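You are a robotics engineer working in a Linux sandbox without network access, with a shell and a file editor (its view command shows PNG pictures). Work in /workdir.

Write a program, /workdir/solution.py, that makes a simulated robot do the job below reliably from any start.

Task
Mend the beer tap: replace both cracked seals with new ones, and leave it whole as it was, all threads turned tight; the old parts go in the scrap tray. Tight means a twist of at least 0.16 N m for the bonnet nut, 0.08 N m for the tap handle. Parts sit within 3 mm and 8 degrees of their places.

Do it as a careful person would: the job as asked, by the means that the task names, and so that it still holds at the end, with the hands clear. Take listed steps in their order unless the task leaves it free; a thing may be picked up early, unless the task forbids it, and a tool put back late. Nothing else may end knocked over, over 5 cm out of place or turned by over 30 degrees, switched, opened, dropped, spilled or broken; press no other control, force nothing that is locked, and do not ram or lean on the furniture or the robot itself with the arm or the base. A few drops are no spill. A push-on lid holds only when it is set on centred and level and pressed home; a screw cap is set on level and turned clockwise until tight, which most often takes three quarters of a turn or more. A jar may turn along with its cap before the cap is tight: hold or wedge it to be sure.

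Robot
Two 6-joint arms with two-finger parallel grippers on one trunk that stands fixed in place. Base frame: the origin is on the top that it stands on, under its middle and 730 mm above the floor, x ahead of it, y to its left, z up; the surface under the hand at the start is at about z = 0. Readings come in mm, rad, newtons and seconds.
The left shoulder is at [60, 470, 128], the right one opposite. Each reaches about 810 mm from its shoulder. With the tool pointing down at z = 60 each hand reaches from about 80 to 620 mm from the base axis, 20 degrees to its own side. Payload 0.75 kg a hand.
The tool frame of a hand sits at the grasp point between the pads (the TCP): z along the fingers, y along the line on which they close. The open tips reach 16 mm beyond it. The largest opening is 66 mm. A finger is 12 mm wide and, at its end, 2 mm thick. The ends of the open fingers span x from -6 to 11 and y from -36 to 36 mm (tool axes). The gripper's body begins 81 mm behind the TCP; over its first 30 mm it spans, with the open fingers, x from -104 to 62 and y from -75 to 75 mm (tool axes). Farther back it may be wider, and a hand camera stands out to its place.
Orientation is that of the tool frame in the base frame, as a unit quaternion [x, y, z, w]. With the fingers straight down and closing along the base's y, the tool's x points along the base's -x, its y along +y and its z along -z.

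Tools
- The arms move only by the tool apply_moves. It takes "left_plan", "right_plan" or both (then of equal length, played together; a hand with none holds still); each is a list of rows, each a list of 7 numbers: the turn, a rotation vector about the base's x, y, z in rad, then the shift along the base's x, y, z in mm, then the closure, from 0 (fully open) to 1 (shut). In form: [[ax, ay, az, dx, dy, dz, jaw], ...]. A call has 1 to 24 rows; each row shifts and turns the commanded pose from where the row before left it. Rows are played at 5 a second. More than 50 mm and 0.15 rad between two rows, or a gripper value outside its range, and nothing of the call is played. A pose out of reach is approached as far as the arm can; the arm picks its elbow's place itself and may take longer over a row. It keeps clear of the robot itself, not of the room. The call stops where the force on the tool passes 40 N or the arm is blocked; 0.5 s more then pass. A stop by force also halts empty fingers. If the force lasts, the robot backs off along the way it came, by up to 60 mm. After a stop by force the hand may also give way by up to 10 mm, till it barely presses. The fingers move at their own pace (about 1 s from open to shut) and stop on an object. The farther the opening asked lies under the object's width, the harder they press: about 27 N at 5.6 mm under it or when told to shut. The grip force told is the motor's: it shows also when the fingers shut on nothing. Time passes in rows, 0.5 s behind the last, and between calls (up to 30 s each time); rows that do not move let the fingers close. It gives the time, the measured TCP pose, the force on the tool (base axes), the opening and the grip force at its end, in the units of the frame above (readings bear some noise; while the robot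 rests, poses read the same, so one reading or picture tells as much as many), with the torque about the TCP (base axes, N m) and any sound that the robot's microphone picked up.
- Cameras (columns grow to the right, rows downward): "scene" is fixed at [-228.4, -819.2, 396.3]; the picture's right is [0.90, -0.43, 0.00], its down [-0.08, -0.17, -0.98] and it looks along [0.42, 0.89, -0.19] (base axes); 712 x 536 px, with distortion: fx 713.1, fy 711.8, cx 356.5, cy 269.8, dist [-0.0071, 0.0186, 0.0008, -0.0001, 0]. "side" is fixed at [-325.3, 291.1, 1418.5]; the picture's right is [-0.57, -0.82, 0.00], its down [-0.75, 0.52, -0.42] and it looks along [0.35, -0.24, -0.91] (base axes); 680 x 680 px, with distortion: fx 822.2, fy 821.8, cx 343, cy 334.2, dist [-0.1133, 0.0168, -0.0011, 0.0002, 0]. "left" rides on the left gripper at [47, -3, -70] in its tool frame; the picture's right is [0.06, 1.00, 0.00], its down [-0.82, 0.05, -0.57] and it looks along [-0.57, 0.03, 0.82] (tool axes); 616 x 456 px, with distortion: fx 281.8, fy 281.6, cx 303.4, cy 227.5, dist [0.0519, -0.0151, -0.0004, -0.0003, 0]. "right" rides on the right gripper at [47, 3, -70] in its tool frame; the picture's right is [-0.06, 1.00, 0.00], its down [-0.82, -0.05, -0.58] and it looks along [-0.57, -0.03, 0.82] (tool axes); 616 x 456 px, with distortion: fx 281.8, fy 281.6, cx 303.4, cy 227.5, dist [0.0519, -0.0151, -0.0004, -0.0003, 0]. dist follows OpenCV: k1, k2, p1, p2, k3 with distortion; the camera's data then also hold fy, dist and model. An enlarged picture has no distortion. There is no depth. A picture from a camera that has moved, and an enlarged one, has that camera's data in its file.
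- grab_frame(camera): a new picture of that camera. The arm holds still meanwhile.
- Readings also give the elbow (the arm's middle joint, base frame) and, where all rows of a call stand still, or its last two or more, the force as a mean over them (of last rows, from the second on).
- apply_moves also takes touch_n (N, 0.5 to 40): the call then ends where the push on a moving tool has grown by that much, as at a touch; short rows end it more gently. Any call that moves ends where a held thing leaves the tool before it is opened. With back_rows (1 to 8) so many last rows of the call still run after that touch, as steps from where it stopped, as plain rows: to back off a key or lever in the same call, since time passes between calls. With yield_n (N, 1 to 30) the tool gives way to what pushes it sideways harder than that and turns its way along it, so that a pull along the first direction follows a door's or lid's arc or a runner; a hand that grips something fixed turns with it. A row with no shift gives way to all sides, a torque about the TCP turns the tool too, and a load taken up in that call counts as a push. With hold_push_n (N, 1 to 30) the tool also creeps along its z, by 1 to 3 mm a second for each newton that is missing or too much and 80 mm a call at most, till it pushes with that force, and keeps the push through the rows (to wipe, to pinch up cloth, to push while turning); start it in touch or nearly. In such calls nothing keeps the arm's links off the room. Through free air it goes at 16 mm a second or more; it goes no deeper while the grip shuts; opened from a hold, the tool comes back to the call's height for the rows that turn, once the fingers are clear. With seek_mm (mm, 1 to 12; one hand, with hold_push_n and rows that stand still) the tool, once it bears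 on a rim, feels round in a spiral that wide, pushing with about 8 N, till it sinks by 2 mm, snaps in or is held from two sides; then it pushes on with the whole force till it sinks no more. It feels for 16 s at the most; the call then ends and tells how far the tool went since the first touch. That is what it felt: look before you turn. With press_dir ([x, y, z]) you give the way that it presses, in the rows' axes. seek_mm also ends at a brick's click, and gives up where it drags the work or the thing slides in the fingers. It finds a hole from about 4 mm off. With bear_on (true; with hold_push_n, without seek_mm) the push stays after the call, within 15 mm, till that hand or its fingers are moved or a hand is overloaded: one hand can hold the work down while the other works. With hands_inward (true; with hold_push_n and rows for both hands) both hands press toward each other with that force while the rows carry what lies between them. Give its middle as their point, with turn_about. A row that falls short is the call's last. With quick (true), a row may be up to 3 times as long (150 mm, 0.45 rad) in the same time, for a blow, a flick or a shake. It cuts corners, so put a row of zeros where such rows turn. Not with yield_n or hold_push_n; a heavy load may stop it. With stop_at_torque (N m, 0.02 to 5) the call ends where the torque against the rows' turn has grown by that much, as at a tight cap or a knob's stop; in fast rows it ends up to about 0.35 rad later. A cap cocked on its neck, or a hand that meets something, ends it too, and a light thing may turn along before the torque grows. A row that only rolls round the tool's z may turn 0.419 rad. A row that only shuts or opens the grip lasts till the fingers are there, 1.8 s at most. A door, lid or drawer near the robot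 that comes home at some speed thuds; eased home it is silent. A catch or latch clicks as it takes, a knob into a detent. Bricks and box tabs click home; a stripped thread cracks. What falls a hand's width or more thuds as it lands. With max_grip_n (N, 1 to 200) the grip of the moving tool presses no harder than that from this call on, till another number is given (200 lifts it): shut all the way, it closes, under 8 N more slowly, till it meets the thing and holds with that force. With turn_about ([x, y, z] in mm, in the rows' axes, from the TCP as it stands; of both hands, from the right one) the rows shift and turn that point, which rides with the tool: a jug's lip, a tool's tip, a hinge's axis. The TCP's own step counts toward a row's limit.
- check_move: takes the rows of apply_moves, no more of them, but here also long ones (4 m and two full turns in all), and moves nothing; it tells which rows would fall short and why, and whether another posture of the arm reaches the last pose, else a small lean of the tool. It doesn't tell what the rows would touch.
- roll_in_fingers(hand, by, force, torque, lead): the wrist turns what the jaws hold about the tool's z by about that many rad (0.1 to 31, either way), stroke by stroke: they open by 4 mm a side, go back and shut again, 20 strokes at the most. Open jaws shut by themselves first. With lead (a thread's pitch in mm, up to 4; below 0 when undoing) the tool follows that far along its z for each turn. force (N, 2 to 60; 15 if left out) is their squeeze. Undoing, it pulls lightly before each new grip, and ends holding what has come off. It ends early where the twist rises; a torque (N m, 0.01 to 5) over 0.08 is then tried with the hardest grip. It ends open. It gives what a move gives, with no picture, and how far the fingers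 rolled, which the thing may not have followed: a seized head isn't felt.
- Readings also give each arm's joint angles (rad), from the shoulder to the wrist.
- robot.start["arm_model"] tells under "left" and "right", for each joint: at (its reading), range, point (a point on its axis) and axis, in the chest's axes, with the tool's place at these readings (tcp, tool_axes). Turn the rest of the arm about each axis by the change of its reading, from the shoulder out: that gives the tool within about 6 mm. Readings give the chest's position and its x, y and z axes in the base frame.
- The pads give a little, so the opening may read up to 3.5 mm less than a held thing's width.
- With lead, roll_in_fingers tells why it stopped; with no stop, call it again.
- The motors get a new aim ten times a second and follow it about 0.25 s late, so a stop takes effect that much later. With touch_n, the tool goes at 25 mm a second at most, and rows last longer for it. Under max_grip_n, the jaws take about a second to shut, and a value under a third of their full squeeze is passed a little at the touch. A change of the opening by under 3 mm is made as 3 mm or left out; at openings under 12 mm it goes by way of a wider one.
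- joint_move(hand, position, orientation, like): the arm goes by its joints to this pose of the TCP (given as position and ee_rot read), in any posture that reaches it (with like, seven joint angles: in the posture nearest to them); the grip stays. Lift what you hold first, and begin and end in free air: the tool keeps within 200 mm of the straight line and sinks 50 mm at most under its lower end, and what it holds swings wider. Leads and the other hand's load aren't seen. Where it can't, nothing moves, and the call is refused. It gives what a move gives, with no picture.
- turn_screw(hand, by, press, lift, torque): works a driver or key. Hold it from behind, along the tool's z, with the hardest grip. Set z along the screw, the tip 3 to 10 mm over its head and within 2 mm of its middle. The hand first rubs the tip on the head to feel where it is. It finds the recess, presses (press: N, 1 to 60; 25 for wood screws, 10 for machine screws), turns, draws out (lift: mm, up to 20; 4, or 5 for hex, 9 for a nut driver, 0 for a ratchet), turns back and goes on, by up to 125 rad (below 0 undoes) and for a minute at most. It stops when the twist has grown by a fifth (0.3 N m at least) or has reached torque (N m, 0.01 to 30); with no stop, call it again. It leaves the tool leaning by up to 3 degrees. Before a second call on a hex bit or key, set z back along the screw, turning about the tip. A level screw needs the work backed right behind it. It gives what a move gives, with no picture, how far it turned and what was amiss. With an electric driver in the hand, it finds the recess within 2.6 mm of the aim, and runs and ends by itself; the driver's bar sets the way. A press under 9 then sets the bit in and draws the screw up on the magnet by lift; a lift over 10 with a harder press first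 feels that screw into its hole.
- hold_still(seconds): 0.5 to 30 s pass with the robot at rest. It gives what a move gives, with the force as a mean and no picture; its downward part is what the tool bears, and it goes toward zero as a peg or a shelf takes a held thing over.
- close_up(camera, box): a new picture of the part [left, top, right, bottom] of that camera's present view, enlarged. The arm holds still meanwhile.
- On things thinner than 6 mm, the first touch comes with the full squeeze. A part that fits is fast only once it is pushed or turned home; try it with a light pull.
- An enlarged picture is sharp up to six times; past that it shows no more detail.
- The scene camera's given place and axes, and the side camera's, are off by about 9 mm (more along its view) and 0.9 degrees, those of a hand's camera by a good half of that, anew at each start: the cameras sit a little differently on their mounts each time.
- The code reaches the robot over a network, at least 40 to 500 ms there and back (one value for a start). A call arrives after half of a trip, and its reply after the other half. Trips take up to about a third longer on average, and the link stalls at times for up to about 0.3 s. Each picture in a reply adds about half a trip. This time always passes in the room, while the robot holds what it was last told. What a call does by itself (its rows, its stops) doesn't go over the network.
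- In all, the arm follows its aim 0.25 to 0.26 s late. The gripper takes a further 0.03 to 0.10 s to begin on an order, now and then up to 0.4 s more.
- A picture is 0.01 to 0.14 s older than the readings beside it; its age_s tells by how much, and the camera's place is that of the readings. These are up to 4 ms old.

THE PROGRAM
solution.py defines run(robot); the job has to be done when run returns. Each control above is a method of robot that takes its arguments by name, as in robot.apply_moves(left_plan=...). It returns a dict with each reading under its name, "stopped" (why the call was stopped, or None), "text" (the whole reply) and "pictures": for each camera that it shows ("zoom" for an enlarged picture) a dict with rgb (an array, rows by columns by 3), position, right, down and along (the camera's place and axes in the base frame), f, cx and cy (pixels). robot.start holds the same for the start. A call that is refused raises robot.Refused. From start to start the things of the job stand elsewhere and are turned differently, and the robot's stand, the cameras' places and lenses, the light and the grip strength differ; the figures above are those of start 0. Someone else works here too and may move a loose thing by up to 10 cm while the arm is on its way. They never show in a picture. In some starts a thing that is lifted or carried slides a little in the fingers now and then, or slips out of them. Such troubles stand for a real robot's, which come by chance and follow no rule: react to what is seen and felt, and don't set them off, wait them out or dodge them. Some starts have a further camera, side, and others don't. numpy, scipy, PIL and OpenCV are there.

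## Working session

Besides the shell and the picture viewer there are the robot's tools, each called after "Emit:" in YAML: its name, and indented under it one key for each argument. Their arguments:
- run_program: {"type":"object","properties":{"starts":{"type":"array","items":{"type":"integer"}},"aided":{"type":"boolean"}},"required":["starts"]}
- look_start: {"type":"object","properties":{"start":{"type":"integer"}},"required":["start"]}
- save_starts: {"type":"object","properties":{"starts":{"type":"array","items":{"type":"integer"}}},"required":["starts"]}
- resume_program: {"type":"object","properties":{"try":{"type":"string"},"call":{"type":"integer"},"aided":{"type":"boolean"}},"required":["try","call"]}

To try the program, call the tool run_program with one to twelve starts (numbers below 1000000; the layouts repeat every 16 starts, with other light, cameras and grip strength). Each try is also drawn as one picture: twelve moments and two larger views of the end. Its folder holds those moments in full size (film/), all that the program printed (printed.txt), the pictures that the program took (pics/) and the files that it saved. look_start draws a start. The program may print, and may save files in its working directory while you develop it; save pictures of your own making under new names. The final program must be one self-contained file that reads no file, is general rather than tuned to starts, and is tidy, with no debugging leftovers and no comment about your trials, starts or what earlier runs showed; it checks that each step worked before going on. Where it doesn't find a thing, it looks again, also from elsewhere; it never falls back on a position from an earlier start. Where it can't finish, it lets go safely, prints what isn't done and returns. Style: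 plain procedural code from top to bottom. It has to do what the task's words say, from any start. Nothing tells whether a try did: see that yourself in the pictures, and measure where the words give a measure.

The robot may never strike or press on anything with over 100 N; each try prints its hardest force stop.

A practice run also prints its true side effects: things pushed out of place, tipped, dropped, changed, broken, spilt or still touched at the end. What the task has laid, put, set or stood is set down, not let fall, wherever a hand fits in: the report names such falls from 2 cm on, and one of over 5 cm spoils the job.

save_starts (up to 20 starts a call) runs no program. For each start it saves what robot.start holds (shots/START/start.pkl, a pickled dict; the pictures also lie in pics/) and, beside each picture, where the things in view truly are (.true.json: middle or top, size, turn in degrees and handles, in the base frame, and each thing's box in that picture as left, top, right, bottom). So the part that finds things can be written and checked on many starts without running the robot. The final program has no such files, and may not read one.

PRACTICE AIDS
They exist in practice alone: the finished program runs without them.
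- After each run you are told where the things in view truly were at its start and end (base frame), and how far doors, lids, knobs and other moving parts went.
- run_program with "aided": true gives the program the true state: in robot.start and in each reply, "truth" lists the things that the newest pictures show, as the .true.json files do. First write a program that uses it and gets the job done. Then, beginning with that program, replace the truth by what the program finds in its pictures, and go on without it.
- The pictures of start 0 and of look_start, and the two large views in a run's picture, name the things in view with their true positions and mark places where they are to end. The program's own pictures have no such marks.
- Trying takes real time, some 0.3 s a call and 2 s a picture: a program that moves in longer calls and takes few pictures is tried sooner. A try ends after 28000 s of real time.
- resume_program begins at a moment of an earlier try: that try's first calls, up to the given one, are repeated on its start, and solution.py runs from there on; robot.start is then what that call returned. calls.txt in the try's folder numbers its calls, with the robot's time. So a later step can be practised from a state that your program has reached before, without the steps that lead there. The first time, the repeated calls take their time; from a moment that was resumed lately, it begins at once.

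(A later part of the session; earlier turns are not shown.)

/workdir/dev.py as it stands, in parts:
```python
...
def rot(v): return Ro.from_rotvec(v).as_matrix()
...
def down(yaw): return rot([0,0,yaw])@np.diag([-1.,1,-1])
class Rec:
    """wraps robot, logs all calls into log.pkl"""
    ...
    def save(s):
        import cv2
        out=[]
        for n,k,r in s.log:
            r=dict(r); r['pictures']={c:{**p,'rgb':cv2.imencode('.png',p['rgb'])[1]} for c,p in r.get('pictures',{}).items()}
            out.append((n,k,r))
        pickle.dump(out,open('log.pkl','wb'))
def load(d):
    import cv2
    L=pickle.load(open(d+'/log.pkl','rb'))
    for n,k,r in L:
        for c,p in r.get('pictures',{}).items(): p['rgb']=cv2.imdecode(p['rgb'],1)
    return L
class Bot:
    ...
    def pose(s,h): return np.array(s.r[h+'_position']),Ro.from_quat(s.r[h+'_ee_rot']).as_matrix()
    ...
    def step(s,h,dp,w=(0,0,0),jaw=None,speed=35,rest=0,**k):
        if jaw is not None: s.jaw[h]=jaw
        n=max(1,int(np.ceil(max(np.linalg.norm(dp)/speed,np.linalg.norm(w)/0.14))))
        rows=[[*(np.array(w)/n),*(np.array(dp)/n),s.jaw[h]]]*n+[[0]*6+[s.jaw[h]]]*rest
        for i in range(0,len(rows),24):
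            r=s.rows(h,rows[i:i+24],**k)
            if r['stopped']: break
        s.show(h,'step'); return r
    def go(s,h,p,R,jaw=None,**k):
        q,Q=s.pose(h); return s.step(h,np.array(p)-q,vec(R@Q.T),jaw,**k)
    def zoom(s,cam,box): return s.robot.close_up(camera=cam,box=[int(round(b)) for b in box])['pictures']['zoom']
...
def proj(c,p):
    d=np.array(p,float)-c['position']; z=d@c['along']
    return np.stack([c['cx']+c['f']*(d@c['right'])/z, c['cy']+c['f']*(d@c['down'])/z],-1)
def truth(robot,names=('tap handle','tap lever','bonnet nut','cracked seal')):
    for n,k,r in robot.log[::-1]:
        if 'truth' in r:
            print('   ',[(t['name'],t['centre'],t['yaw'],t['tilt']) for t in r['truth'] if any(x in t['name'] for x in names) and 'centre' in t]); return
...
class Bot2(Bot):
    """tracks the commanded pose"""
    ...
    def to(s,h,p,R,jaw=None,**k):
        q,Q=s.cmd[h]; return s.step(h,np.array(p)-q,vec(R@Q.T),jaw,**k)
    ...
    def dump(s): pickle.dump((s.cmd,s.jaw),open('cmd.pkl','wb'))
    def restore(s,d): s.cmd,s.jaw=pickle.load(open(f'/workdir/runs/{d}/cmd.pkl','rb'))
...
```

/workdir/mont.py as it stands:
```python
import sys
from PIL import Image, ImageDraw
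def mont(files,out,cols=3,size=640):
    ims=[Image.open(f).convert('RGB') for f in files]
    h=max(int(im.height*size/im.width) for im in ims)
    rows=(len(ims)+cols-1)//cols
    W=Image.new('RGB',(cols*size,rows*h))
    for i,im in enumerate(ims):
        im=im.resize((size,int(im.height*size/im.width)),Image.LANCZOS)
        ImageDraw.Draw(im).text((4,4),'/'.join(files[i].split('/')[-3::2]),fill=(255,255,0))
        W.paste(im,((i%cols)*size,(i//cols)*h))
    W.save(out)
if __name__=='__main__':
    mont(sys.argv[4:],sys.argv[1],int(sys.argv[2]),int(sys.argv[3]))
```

View /workdir/tmp/m.png

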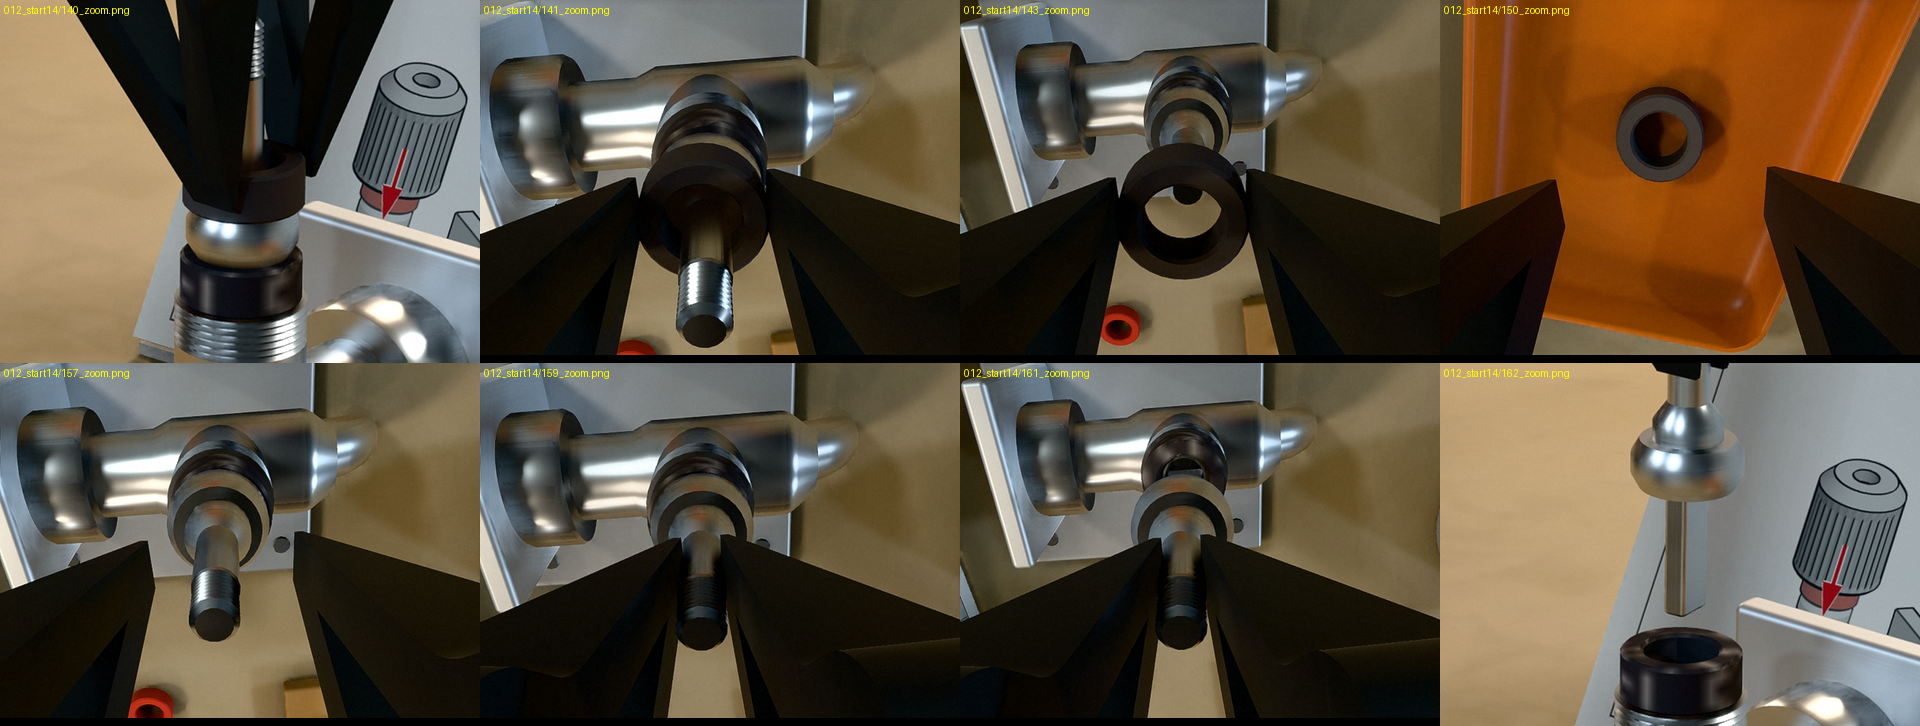

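```bash
cd /workdir; cat > solution.py <<'E'
import sys; sys.path.insert(0,'/workdir')
from dev import *
def run(robot):
    robot=Rec(robot); B=Bot2(robot); B.restore('012_start14')
    try: main(robot,B)
    finally: robot.save(); B.dump()
T=np.array([175,-50,0.])
def main(robot,B):
    h='right'
    E=rot(np.radians([1.2,1.6,1.3])); off=np.array([-3,-1,-2.])
    def at(p,yaw,n=1,tilt=0,**k):
        R=E.T@down(yaw)@rot([0,tilt,0])
        B.to(h,np.array(p)-off,R,rest=1,**k)
        for i in range(n): B.go(h,np.array(p)-off,R,rest=1)
    def look(p,w=24):
        c=robot_sc; u,v=proj(c,p)+[10,16.3]
        B.zoom('scene',[u-w,v-w*.75,u+w,v+w*.75]); tr()
    import json
    robot_sc={k:np.array(v) for k,v in json.load(open('/workdir/runs/006_start14/pics/000_scene.json')).items()}
    def tr(): truth(robot,('lever','crack','nut'))
    def lev(): return np.array([t['centre'] for t in B.r['truth'] if t['name']=='tap lever'][0])
    B.step(h,[0,0,10])
    at([180,-154,180],1.57,n=0)
    at([180,-154,115],1.57,n=1)
    for i in range(4):
        d=np.array([180,-154])-lev()[:2]; print(d)
        if abs(d).max()<.5: break
        B.step(h,[*d,0],rest=1)
    look([180,-154,55]); B.zoom(h,[200,60,400,208])
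    for i in range(8):
        B.step(h,[0,0,-5],rest=1)
    look([180,-154,55])
    B.step(h,[0,0,0],jaw=0.6,rest=2); B.step(h,[0,0,40]); B.zoom(h,[200,60,400,208]);look([180,-154,55])
    B.step(h,[0,0,40])
    at(T+[0,0,150],1.57,n=0,jaw=0.4)
    at(T+[0,0,104],1.57,n=2)
    B.zoom(h,[240,130,370,226])
    B.step(h,[0,0,0],jaw=1,max_grip_n=10,rest=2)
    B.step(h,[0,0,35],speed=5); tr()
    B.zoom(h,[200,60,400,208]); look(T+[0,0,95],20)
    at([213,-300,150],1.57,n=0); at([213,-300,24],1.57,n=1)
    B.step(h,[0,0,0],jaw=0.4,rest=2);B.step(h,[0,0,120])
    at(T+[0,30,112],1.57,n=0,jaw=0)
    B.zoom(h,[250,40,370,129])
    at(T+[0,0,108],0,n=0,jaw=0)
    B.zoom(h,[250,130,370,219])
E
```

```text
(no output)
```

Emit:
resume_program:
  try: "runs/012_start14"
  call: 129
  aided: true

```text
start 14: the program ran to its end; ended at 258 s after 38 calls; force stops 0; side effects: none; picture: runs/013_start14/film.png
truly, at the start (base frame, mm): new seal middle [255.0, 259.0, 5.0], turned -88.0 degrees; tap lever middle [175.0, -50.0, 109.0], turned -90.0 degrees; new seal middle [227.0, 92.0, 5.0], turned -49.0 degrees; bonnet nut middle [175.0, -50.0, 103.0], turned -90.0 degrees; tap handle middle [175.0, -50.0, 175.0], turned -90.0 degrees; tap scrap top [193.0, -288.0, 4.0], turned -109.0 degrees; leaflet middle [399.0, -127.0, 133.0], turned -88.0 degrees; scrap tray middle [193.0, -288.0, 13.0], turned -109.0 degrees
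truly, at the end (base frame, mm): new seal middle [255.0, 259.0, 5.0], turned -88.0 degrees; tap lever middle [179.0, -157.0, 52.0], turned -85.0 degrees; new seal middle [227.0, 92.0, 5.0], turned -49.0 degrees; bonnet nut middle [178.0, -157.0, 20.0], turned -60.0 degrees; tap handle middle [106.0, -167.0, 35.0], turned 44.0 degrees; cracked seal middle [174.0, -50.0, 93.0], turned -90.0 degrees; cracked seal middle [190.0, -281.0, 9.0], turned -95.0 degrees; tap scrap top [198.0, -288.0, 4.0], turned -109.0 degrees; spares block middle [116.0, 138.0, 8.0], turned -86.0 degrees; leaflet middle [399.0, -127.0, 133.0], turned -88.0 degrees; scrap tray middle [198.0, -288.0, 13.0], turned -109.0 degrees

step 230.5 [182.9, -152.0, 77.5] [-1.9  -0.51 88.37] F [-0.1, 2.4, 1.2] [-0.26, 0.18, -0.08] gap 26.6 0.1 None 
step 231.6 [182.3, -155.3, 107.4] [-2.54  0.89 88.53] F [0.7, 1.3, -6.9] [0.19, -0.2, 0.05] gap 26.6 0.0 None 
    [('tap lever', [179.0, -157.0, 52.0], -85.0, 0), ('bonnet nut', [178.0, -157.0, 20.0], -60.0, 0), ('cracked seal', [175.0, -50.0, 93.0], -90.0, 0), ('cracked seal', [193.0, -286.0, 9.0], -93.0, 0)]
step 232.9 [182.3, -154.6, 146.1] [-2.54  0.89 88.28] F [0.4, 1.4, -6.5] [0.19, -0.18, 0.04] gap 26.6 0.1 None 
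step 234.4 [178.9, -54.4, 152.3] [-1.65  0.63 88.86] F [-3.3, -10.3, -2.9] [0.23, -0.16, 0.04] gap 39.4 0.0 None 
step 235.6 [178.9, -52.5, 110.3] [-1.4   0.13 88.86] F [0.8, 1.1, 3.9] [-0.26, 0.17, -0.02] gap 39.4 0.1 None 
step 236.6 [177.0, -51.1, 103.8] [-2.67  0.13 88.85] F [-1.2, -8.1, 0.2] [-0.22, 0.17, -0.01] gap 39.4 0.0 None 
step 237.6 [177.5, -48.1, 105.2] [-2.41 -0.13 88.61] F [-2.9, -12.2, -0.9] [0.07, -0.12, 0.06] gap 39.4 0.1 None 
step 240.0 [178.8, -47.6, 105.3] [-2.16 -0.38 88.53] F [-2.3, -9.9, 0.3] [0.35, -0.12, 0.03] gap 20.2 8.1 None 
step 242.4 [179.1, -47.6, 122.3] [-2.92  0.76 88.44] F [0.1, -2.0, -0.7] [0.23, 0.05, 0.02] gap 0.0 26.2 stopped in row 6 (right hand): the held thing left the tool; the commanded pose is now the measured one 
    [('tap lever', [179.0, -157.0, 52.0], -85.0, 0), ('bonnet nut', [178.0, -157.0, 20.0], -60.0, 0), ('cracked seal', [174.0, -50.0, 93.0], -90.0, 0), ('cracked seal', [193.0, -286.0, 9.0], -93.0, 0)]
    [('tap lever', [179.0, -157.0, 52.0], -85.0, 0), ('bonnet nut', [178.0, -157.0, 20.0], -60.0, 0), ('cracked seal', [174.0, -50.0, 93.0], -90.0, 0), ('cracked seal', [193.0, -286.0, 9.0], -93.0, 0)]
step 245.2 [215.3, -294.3, 155.8] [-1.78 -0.63 88.86] F [4.5, 6.0, -0.5] [0.18, -0.3, 0.02] gap 0.0 26.0 None 
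step 246.8 [215.8, -295.9, 33.2] [-1.4  -0.89 88.86] F [0.5, 0.9, 5.5] [-0.15, 0.27, -0.04] gap 0.0 25.2 None 
step 247.8 [216.2, -298.5, 26.5] [-1.9  -0.38 88.53] F [0.4, -0.1, 5.7] [-0.19, 0.3, -0.02] gap 0.0 25.8 None 
step 250.5 [215.9, -299.1, 26.4] [-1.9  -0.25 88.37] F [-2.1, -2.6, -2.3] [0.21, -0.11, -0.04] gap 40.0 0.2 None 
step 251.9 [214.5, -302.1, 138.4] [-2.41  0.76 88.37] F [1.3, 1.1, -5.5] [0.19, -0.09, 0.01] gap 40.0 0.0 None 
step 254.5 [177.4, -18.0, 112.2] [-2.16 -0.51 88.53] F [-2.0, -7.3, 0.4] [-0.32, -0.04, 0.02] gap 66.0 0.2 None 
step 257.9 [176.5, -46.8, 103.7] [-3.21 -2.29 -1.03] F [2.2, 10.0, -2.2] [0.06, -0.02, 0.04] gap 66.0 0.1 None
```

```bash
cd /workdir; tail -1 runs/013_start14/calls.txt; grep -v 'TXT \[\]' runs/013_start14/printed.txt | head -24| cut -c1-200; python3 mont.py tmp/m.png 4 480 $(ls runs/013_start14/pics/*zoom.png| tail -n 10)
```

```text
167 258.0 s close_up
step 216.1 [178.8, -47.8, 180.3] [-3.3   0.63 88.27] F [-0.1, -0.2, -6.3] [0.28, -0.07, -0.01] gap 7.5 24.4 None 
step 217.8 [182.4, -153.4, 180.5] [-2.28  1.14 88.85] F [3.3, 11.0, 2.9] [-0.27, -0.03, 0.01] gap 7.5 24.1 None 
step 219.0 [182.2, -155.2, 122.7] [-1.78  0.13 89.02] F [0.5, 0.9, 4.4] [-0.29, 0.04, 0.03] gap 7.5 24.0 None 
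step 220.0 [183.6, -152.7, 116.8] [-2.03 -0.38 88.29] F [1.3, 1.2, 5.0] [-0.25, 0.22, -0.03] gap 7.5 23.6 None 
[0. 0.]
    [('tap lever', [180.0, -154.0, 90.0], -85.0, 2), ('bonnet nut', [180.0, -154.0, 20.0], -61.0, 0), ('cracked seal', [175.0, -50.0, 93.0], -90.0, 0), ('cracked seal', [193.0, -286.0, 9.0], -93.0, 0)
step 221.4 [183.2, -153.6, 111.4] [-2.03 -0.25 88.37] F [0.4, 0.9, 4.2] [-0.26, 0.23, -0.05] gap 7.5 24.3 None 
step 222.4 [183.4, -153.3, 106.7] [-1.9  -0.38 88.37] F [-0.4, -0.3, 4.0] [-0.27, 0.22, -0.05] gap 7.5 23.8 None 
step 223.4 [184.1, -151.8, 105.7] [-1.78 -0.89 88.37] F [1.9, 2.2, 13.3] [-0.3, 0.25, -0.07] gap 7.5 23.4 None 
step 224.4 [184.1, -149.5, 104.0] [-1.39 -1.65 88.21] F [0.5, 2.2, 15.6] [-0.32, 0.23, -0.02] gap 7.5 24.0 None 
step 225.4 [184.0, -148.4, 99.8] [-1.27 -1.65 88.37] F [1.0, 1.9, 15.4] [-0.29, 0.21, -0.01] gap 7.5 24.1 None 
step 226.5 [184.8, -147.0, 98.6] [-1.01 -2.28 88.37] F [0.7, 2.6, 23.5] [-0.4, 0.28, -0.05] gap 7.6 23.8 None 
step 227.5 [182.8, -152.3, 82.9] [-1.9  -0.38 88.37] F [1.0, 0.5, 4.4] [-0.26, 0.19, -0.08] gap 7.5 24.0 None 
step 228.5 [182.8, -152.1, 77.7] [-1.9  -0.38 88.37] F [1.1, 1.0, 4.8] [-0.27, 0.22, -0.07] gap 7.5 24.2 None 
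    [('tap lever', [179.0, -155.0, 57.0], -85.0, 7), ('bonnet nut', [178.0, -157.0, 20.0], -60.0, 0), ('cracked seal', [175.0, -50.0, 93.0], -90.0, 0), ('cracked seal', [193.0, -286.0, 9.0], -93.0, 0)
step 230.5 [182.9, -152.0, 77.5] [-1.9  -0.51 88.37] F [-0.1, 2.4, 1.2] [-0.26, 0.18, -0.08] gap 26.6 0.1 None 
step 231.6 [182.3, -155.3, 107.4] [-2.54  0.89 88.53] F [0.7, 1.3, -6.9] [0.19, -0.2, 0.05] gap 26.6 0.0 None 
    [('tap lever', [179.0, -157.0, 52.0], -85.0, 0), ('bonnet nut', [178.0, -157.0, 20.0], -60.0, 0), ('cracked seal', [175.0, -50.0, 93.0], -90.0, 0), ('cracked seal', [193.0, -286.0, 9.0], -93.0, 0)
step 232.9 [182.3, -154.6, 146.1] [-2.54  0.89 88.28] F [0.4, 1.4, -6.5] [0.19, -0.18, 0.04] gap 26.6 0.1 None 
step 234.4 [178.9, -54.4, 152.3] [-1.65  0.63 88.86] F [-3.3, -10.3, -2.9] [0.23, -0.16, 0.04] gap 39.4 0.0 None 
step 235.6 [178.9, -52.5, 110.3] [-1.4   0.13 88.86] F [0.8, 1.1, 3.9] [-0.26, 0.17, -0.02] gap 39.4 0.1 None 
step 236.6 [177.0, -51.1, 103.8] [-2.67  0.13 88.85] F [-1.2, -8.1, 0.2] [-0.22, 0.17, -0.01] gap 39.4 0.0 None 
step 237.6 [177.5, -48.1, 105.2] [-2.41 -0.13 88.61] F [-2.9, -12.2, -0.9] [0.07, -0.12, 0.06] gap 39.4 0.1 None 
step 240.0 [178.8, -47.6, 105.3] [-2.16 -0.38 88.53] F [-2.3, -9.9, 0.3] [0.35, -0.12, 0.03] gap 20.2 8.1 None 
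```

View /workdir/tmp/m.png

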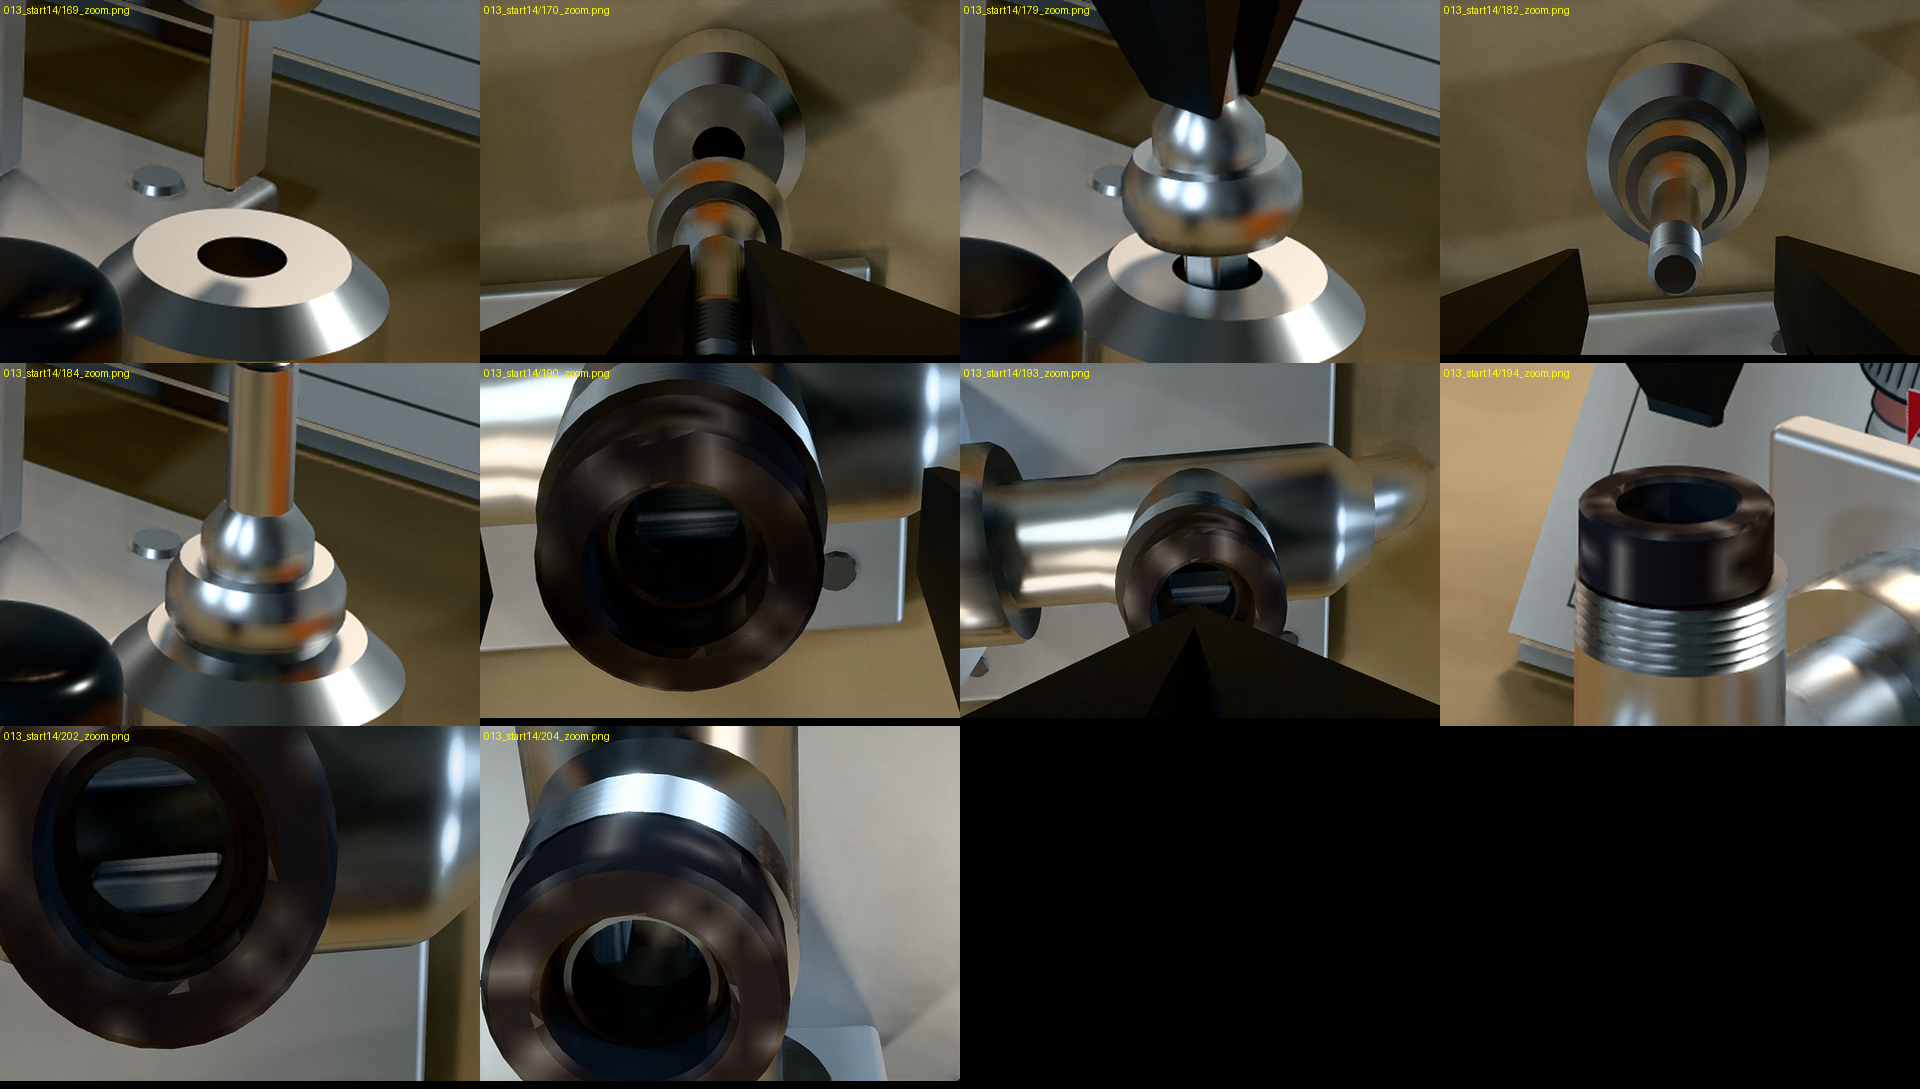

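```bash
cd /workdir; sed -n 149,160p runs/013_start14/calls.txt
cat >> dev.py <<'E'
def cmd_at(B,d,prev,ncalls):
    """commanded pose after the first ncalls of run d (resumed from run prev)"""
    B.restore(prev)
    for n,k,r in load('/workdir/runs/'+d)[1:1+ncalls]:
        if n!='apply_moves': continue
        for h in ('left','right'):
            if h+'_plan' in k:
                p,R=B.cmd[h]
                for q in k[h+'_plan']: p=p+q[3:6]; R=rot(q[:3])@R; B.jaw[h]=q[6]
                B.cmd[h]=(np.array(r[h+'_position']),Ro.from_quat(r[h+'_ee_rot']).as_matrix()) if r['stopped'] else (p,R)
E
cat > solution.py <<'E'
import sys; sys.path.insert(0,'/workdir')
from dev import *
def run(robot):
    robot=Rec(robot); B=Bot2(robot); cmd_at(B,'013_start14','012_start14',155-129)
    try: main(robot,B)
    finally: robot.save(); B.dump()
T=np.array([175,-50,0.])
def main(robot,B):
    h='right'
    def look(p,w=24):
        c=robot_sc; u,v=proj(c,p)+[10,16.3]
        B.zoom('scene',[u-w,v-w*.75,u+w,v+w*.75]); tr()
    import json
    robot_sc={k:np.array(v) for k,v in json.load(open('/workdir/runs/006_start14/pics/000_scene.json')).items()}
    def tr(): truth(robot,('crack',))
    B.step(h,[0,0,-3],rest=1)
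    look(T+[0,0,95],20)
    for f in (3,8,25):
        B.step(h,[0,0,0],jaw=1,max_grip_n=f,rest=4)
        look(T+[0,0,95],20); B.zoom(h,[240,130,370,226])
        z0=B.pose(h)[0][2]
        for i in range(8):
            r=B.step(h,[0,0,3],rest=1); tr()
            if r['stopped']: break
        look(T+[0,0,95],20)
        if not r['stopped']: break
        B.step(h,[0,0,0],jaw=.4,rest=1)
        for i in range(2): B.step(h,[0,0,z0-B.pose(h)[0][2]],rest=1)
E
```

```text
149 232.9 s apply_moves
150 234.4 s apply_moves
151 235.6 s apply_moves
152 236.6 s apply_moves
153 237.6 s apply_moves
154 237.8 s close_up
155 240.0 s apply_moves
156 242.4 s apply_moves
157 242.5 s close_up
158 242.7 s close_up
159 245.2 s apply_moves
160 246.8 s apply_moves
```

```bash
cd /workdir; sed -i 's/155-129/154-129/' solution.py
```

```text
(no output)
```

Emit:
resume_program:
  try: "runs/013_start14"
  call: 154
  aided: true

```text
start 14: the program ran to its end; ended at 251 s after 14 calls; force stops 0; side effects: tap seal old is still touched; picture: runs/014_start14/film.png
truly, at the start (base frame, mm): new seal middle [255.0, 259.0, 5.0], turned -88.0 degrees; tap lever middle [175.0, -50.0, 109.0], turned -90.0 degrees; new seal middle [227.0, 92.0, 5.0], turned -49.0 degrees; bonnet nut middle [175.0, -50.0, 103.0], turned -90.0 degrees; tap handle middle [175.0, -50.0, 175.0], turned -90.0 degrees; tap scrap top [193.0, -288.0, 4.0], turned -109.0 degrees; leaflet middle [399.0, -127.0, 133.0], turned -88.0 degrees; scrap tray middle [193.0, -288.0, 13.0], turned -109.0 degrees
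truly, at the end (base frame, mm): new seal middle [255.0, 259.0, 5.0], turned -88.0 degrees; tap lever middle [179.0, -157.0, 52.0], turned -85.0 degrees; new seal middle [227.0, 92.0, 5.0], turned -49.0 degrees; bonnet nut middle [178.0, -157.0, 20.0], turned -60.0 degrees; tap handle middle [106.0, -167.0, 35.0], turned 44.0 degrees; cracked seal middle [174.0, -52.0, 106.0], turned -90.0 degrees; cracked seal middle [193.0, -286.0, 9.0], turned -93.0 degrees; tap scrap top [193.0, -288.0, 4.0], turned -109.0 degrees; spares block middle [116.0, 138.0, 8.0], turned -86.0 degrees; leaflet middle [399.0, -127.0, 133.0], turned -88.0 degrees; scrap tray middle [193.0, -288.0, 13.0], turned -109.0 degrees
step 238.9 [177.7, -47.3, 104.5] [-2.28 -0.38 88.53] F [-0.8, -3.9, 2.5] [-0.34, -0.02, 0.03] gap 39.4 0.0 None 
    [('cracked seal', [175.0, -50.0, 93.0], -90.0, 0), ('cracked seal', [193.0, -286.0, 9.0], -93.0, 0)]
step 241.9 [178.8, -46.7, 103.7] [-2.16 -0.63 88.53] F [1.0, 1.5, 2.8] [-0.02, -0.01, 0.03] gap 24.6 5.4 None 
    [('cracked seal', [175.0, -50.0, 93.0], -90.0, 0), ('cracked seal', [193.0, -286.0, 9.0], -93.0, 0)]
step 243.3 [178.7, -47.5, 103.8] [-2.28 -0.25 88.53] F [-1.0, -6.8, -3.2] [0.32, -0.13, 0.0] gap 24.6 5.1 None 
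    [('cracked seal', [174.0, -51.0, 93.0], -90.0, 0), ('cracked seal', [193.0, -286.0, 9.0], -93.0, 0)]
step 244.3 [178.6, -47.5, 105.3] [-2.41 -0.25 88.53] F [-1.3, -6.4, -4.7] [0.31, -0.12, -0.01] gap 24.6 5.1 None 
    [('cracked seal', [174.0, -51.0, 95.0], -90.0, 0), ('cracked seal', [193.0, -286.0, 9.0], -93.0, 0)]
step 245.3 [178.6, -47.3, 107.4] [-2.54 -0.13 88.53] F [-1.5, -6.2, -4.2] [0.35, -0.15, 0.05] gap 24.6 5.1 None 
    [('cracked seal', [175.0, -51.0, 97.0], -90.0, 0), ('cracked seal', [193.0, -286.0, 9.0], -93.0, 0)]
step 246.4 [178.1, -48.5, 108.5] [-2.79  0.25 88.53] F [-1.5, -4.6, -4.2] [0.27, -0.15, 0.02] gap 24.6 5.4 None 
    [('cracked seal', [174.0, -52.0, 98.0], -90.0, 1), ('cracked seal', [193.0, -286.0, 9.0], -93.0, 0)]
step 247.4 [178.4, -47.7, 110.6] [-2.79  0.25 88.36] F [-0.2, -4.0, -3.9] [0.31, -0.17, 0.0] gap 24.6 4.7 None 
    [('cracked seal', [174.0, -52.0, 100.0], -90.0, 1), ('cracked seal', [193.0, -286.0, 9.0], -93.0, 0)]
step 248.4 [178.4, -48.0, 113.0] [-2.92  0.63 88.36] F [-1.2, -2.2, -6.0] [0.24, -0.14, 0.02] gap 24.6 5.0 None 
    [('cracked seal', [174.0, -52.0, 102.0], -90.0, 1), ('cracked seal', [193.0, -286.0, 9.0], -93.0, 0)]
step 249.4 [178.3, -48.6, 114.5] [-3.05  0.76 88.44] F [-0.1, -0.2, -5.4] [0.3, -0.18, 0.02] gap 24.6 5.3 None 
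    [('cracked seal', [174.0, -52.0, 104.0], -90.0, 1), ('cracked seal', [193.0, -286.0, 9.0], -93.0, 0)]
step 250.4 [178.3, -48.1, 116.8] [-3.05  0.76 88.44] F [0.0, 0.2, -6.3] [0.3, -0.13, 0.0] gap 24.6 5.4 None 
    [('cracked seal', [174.0, -52.0, 106.0], -90.0, 1), ('cracked seal', [193.0, -286.0, 9.0], -93.0, 0)]
    [('cracked seal', [174.0, -52.0, 106.0], -90.0, 1), ('cracked seal', [193.0, -286.0, 9.0], -93.0, 0)]
```

```bash
cd /workdir; tail -1 runs/014_start14/calls.txt; grep -v 'TXT \[\]' runs/014_start14/printed.txt | head -30| cut -c1-130; python3 mont.py tmp/m.png 4 480 $(ls runs/014_start14/pics/*zoom.png| tail -n +2 | tail -n 10)
```

```text
168 250.6 s close_up
step 238.9 [177.7, -47.3, 104.5] [-2.28 -0.38 88.53] F [-0.8, -3.9, 2.5] [-0.34, -0.02, 0.03] gap 39.4 0.0 None 
    [('cracked seal', [175.0, -50.0, 93.0], -90.0, 0), ('cracked seal', [193.0, -286.0, 9.0], -93.0, 0)]
step 241.9 [178.8, -46.7, 103.7] [-2.16 -0.63 88.53] F [1.0, 1.5, 2.8] [-0.02, -0.01, 0.03] gap 24.6 5.4 None 
    [('cracked seal', [175.0, -50.0, 93.0], -90.0, 0), ('cracked seal', [193.0, -286.0, 9.0], -93.0, 0)]
step 243.3 [178.7, -47.5, 103.8] [-2.28 -0.25 88.53] F [-1.0, -6.8, -3.2] [0.32, -0.13, 0.0] gap 24.6 5.1 None 
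    [('cracked seal', [174.0, -51.0, 93.0], -90.0, 0), ('cracked seal', [193.0, -286.0, 9.0], -93.0, 0)]
step 244.3 [178.6, -47.5, 105.3] [-2.41 -0.25 88.53] F [-1.3, -6.4, -4.7] [0.31, -0.12, -0.01] gap 24.6 5.1 None 
    [('cracked seal', [174.0, -51.0, 95.0], -90.0, 0), ('cracked seal', [193.0, -286.0, 9.0], -93.0, 0)]
step 245.3 [178.6, -47.3, 107.4] [-2.54 -0.13 88.53] F [-1.5, -6.2, -4.2] [0.35, -0.15, 0.05] gap 24.6 5.1 None 
    [('cracked seal', [175.0, -51.0, 97.0], -90.0, 0), ('cracked seal', [193.0, -286.0, 9.0], -93.0, 0)]
step 246.4 [178.1, -48.5, 108.5] [-2.79  0.25 88.53] F [-1.5, -4.6, -4.2] [0.27, -0.15, 0.02] gap 24.6 5.4 None 
    [('cracked seal', [174.0, -52.0, 98.0], -90.0, 1), ('cracked seal', [193.0, -286.0, 9.0], -93.0, 0)]
step 247.4 [178.4, -47.7, 110.6] [-2.79  0.25 88.36] F [-0.2, -4.0, -3.9] [0.31, -0.17, 0.0] gap 24.6 4.7 None 
    [('cracked seal', [174.0, -52.0, 100.0], -90.0, 1), ('cracked seal', [193.0, -286.0, 9.0], -93.0, 0)]
step 248.4 [178.4, -48.0, 113.0] [-2.92  0.63 88.36] F [-1.2, -2.2, -6.0] [0.24, -0.14, 0.02] gap 24.6 5.0 None 
    [('cracked seal', [174.0, -52.0, 102.0], -90.0, 1), ('cracked seal', [193.0, -286.0, 9.0], -93.0, 0)]
step 249.4 [178.3, -48.6, 114.5] [-3.05  0.76 88.44] F [-0.1, -0.2, -5.4] [0.3, -0.18, 0.02] gap 24.6 5.3 None 
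    [('cracked seal', [174.0, -52.0, 104.0], -90.0, 1), ('cracked seal', [193.0, -286.0, 9.0], -93.0, 0)]
step 250.4 [178.3, -48.1, 116.8] [-3.05  0.76 88.44] F [0.0, 0.2, -6.3] [0.3, -0.13, 0.0] gap 24.6 5.4 None 
    [('cracked seal', [174.0, -52.0, 106.0], -90.0, 1), ('cracked seal', [193.0, -286.0, 9.0], -93.0, 0)]
    [('cracked seal', [174.0, -52.0, 106.0], -90.0, 1), ('cracked seal', [193.0, -286.0, 9.0], -93.0, 0)]
```

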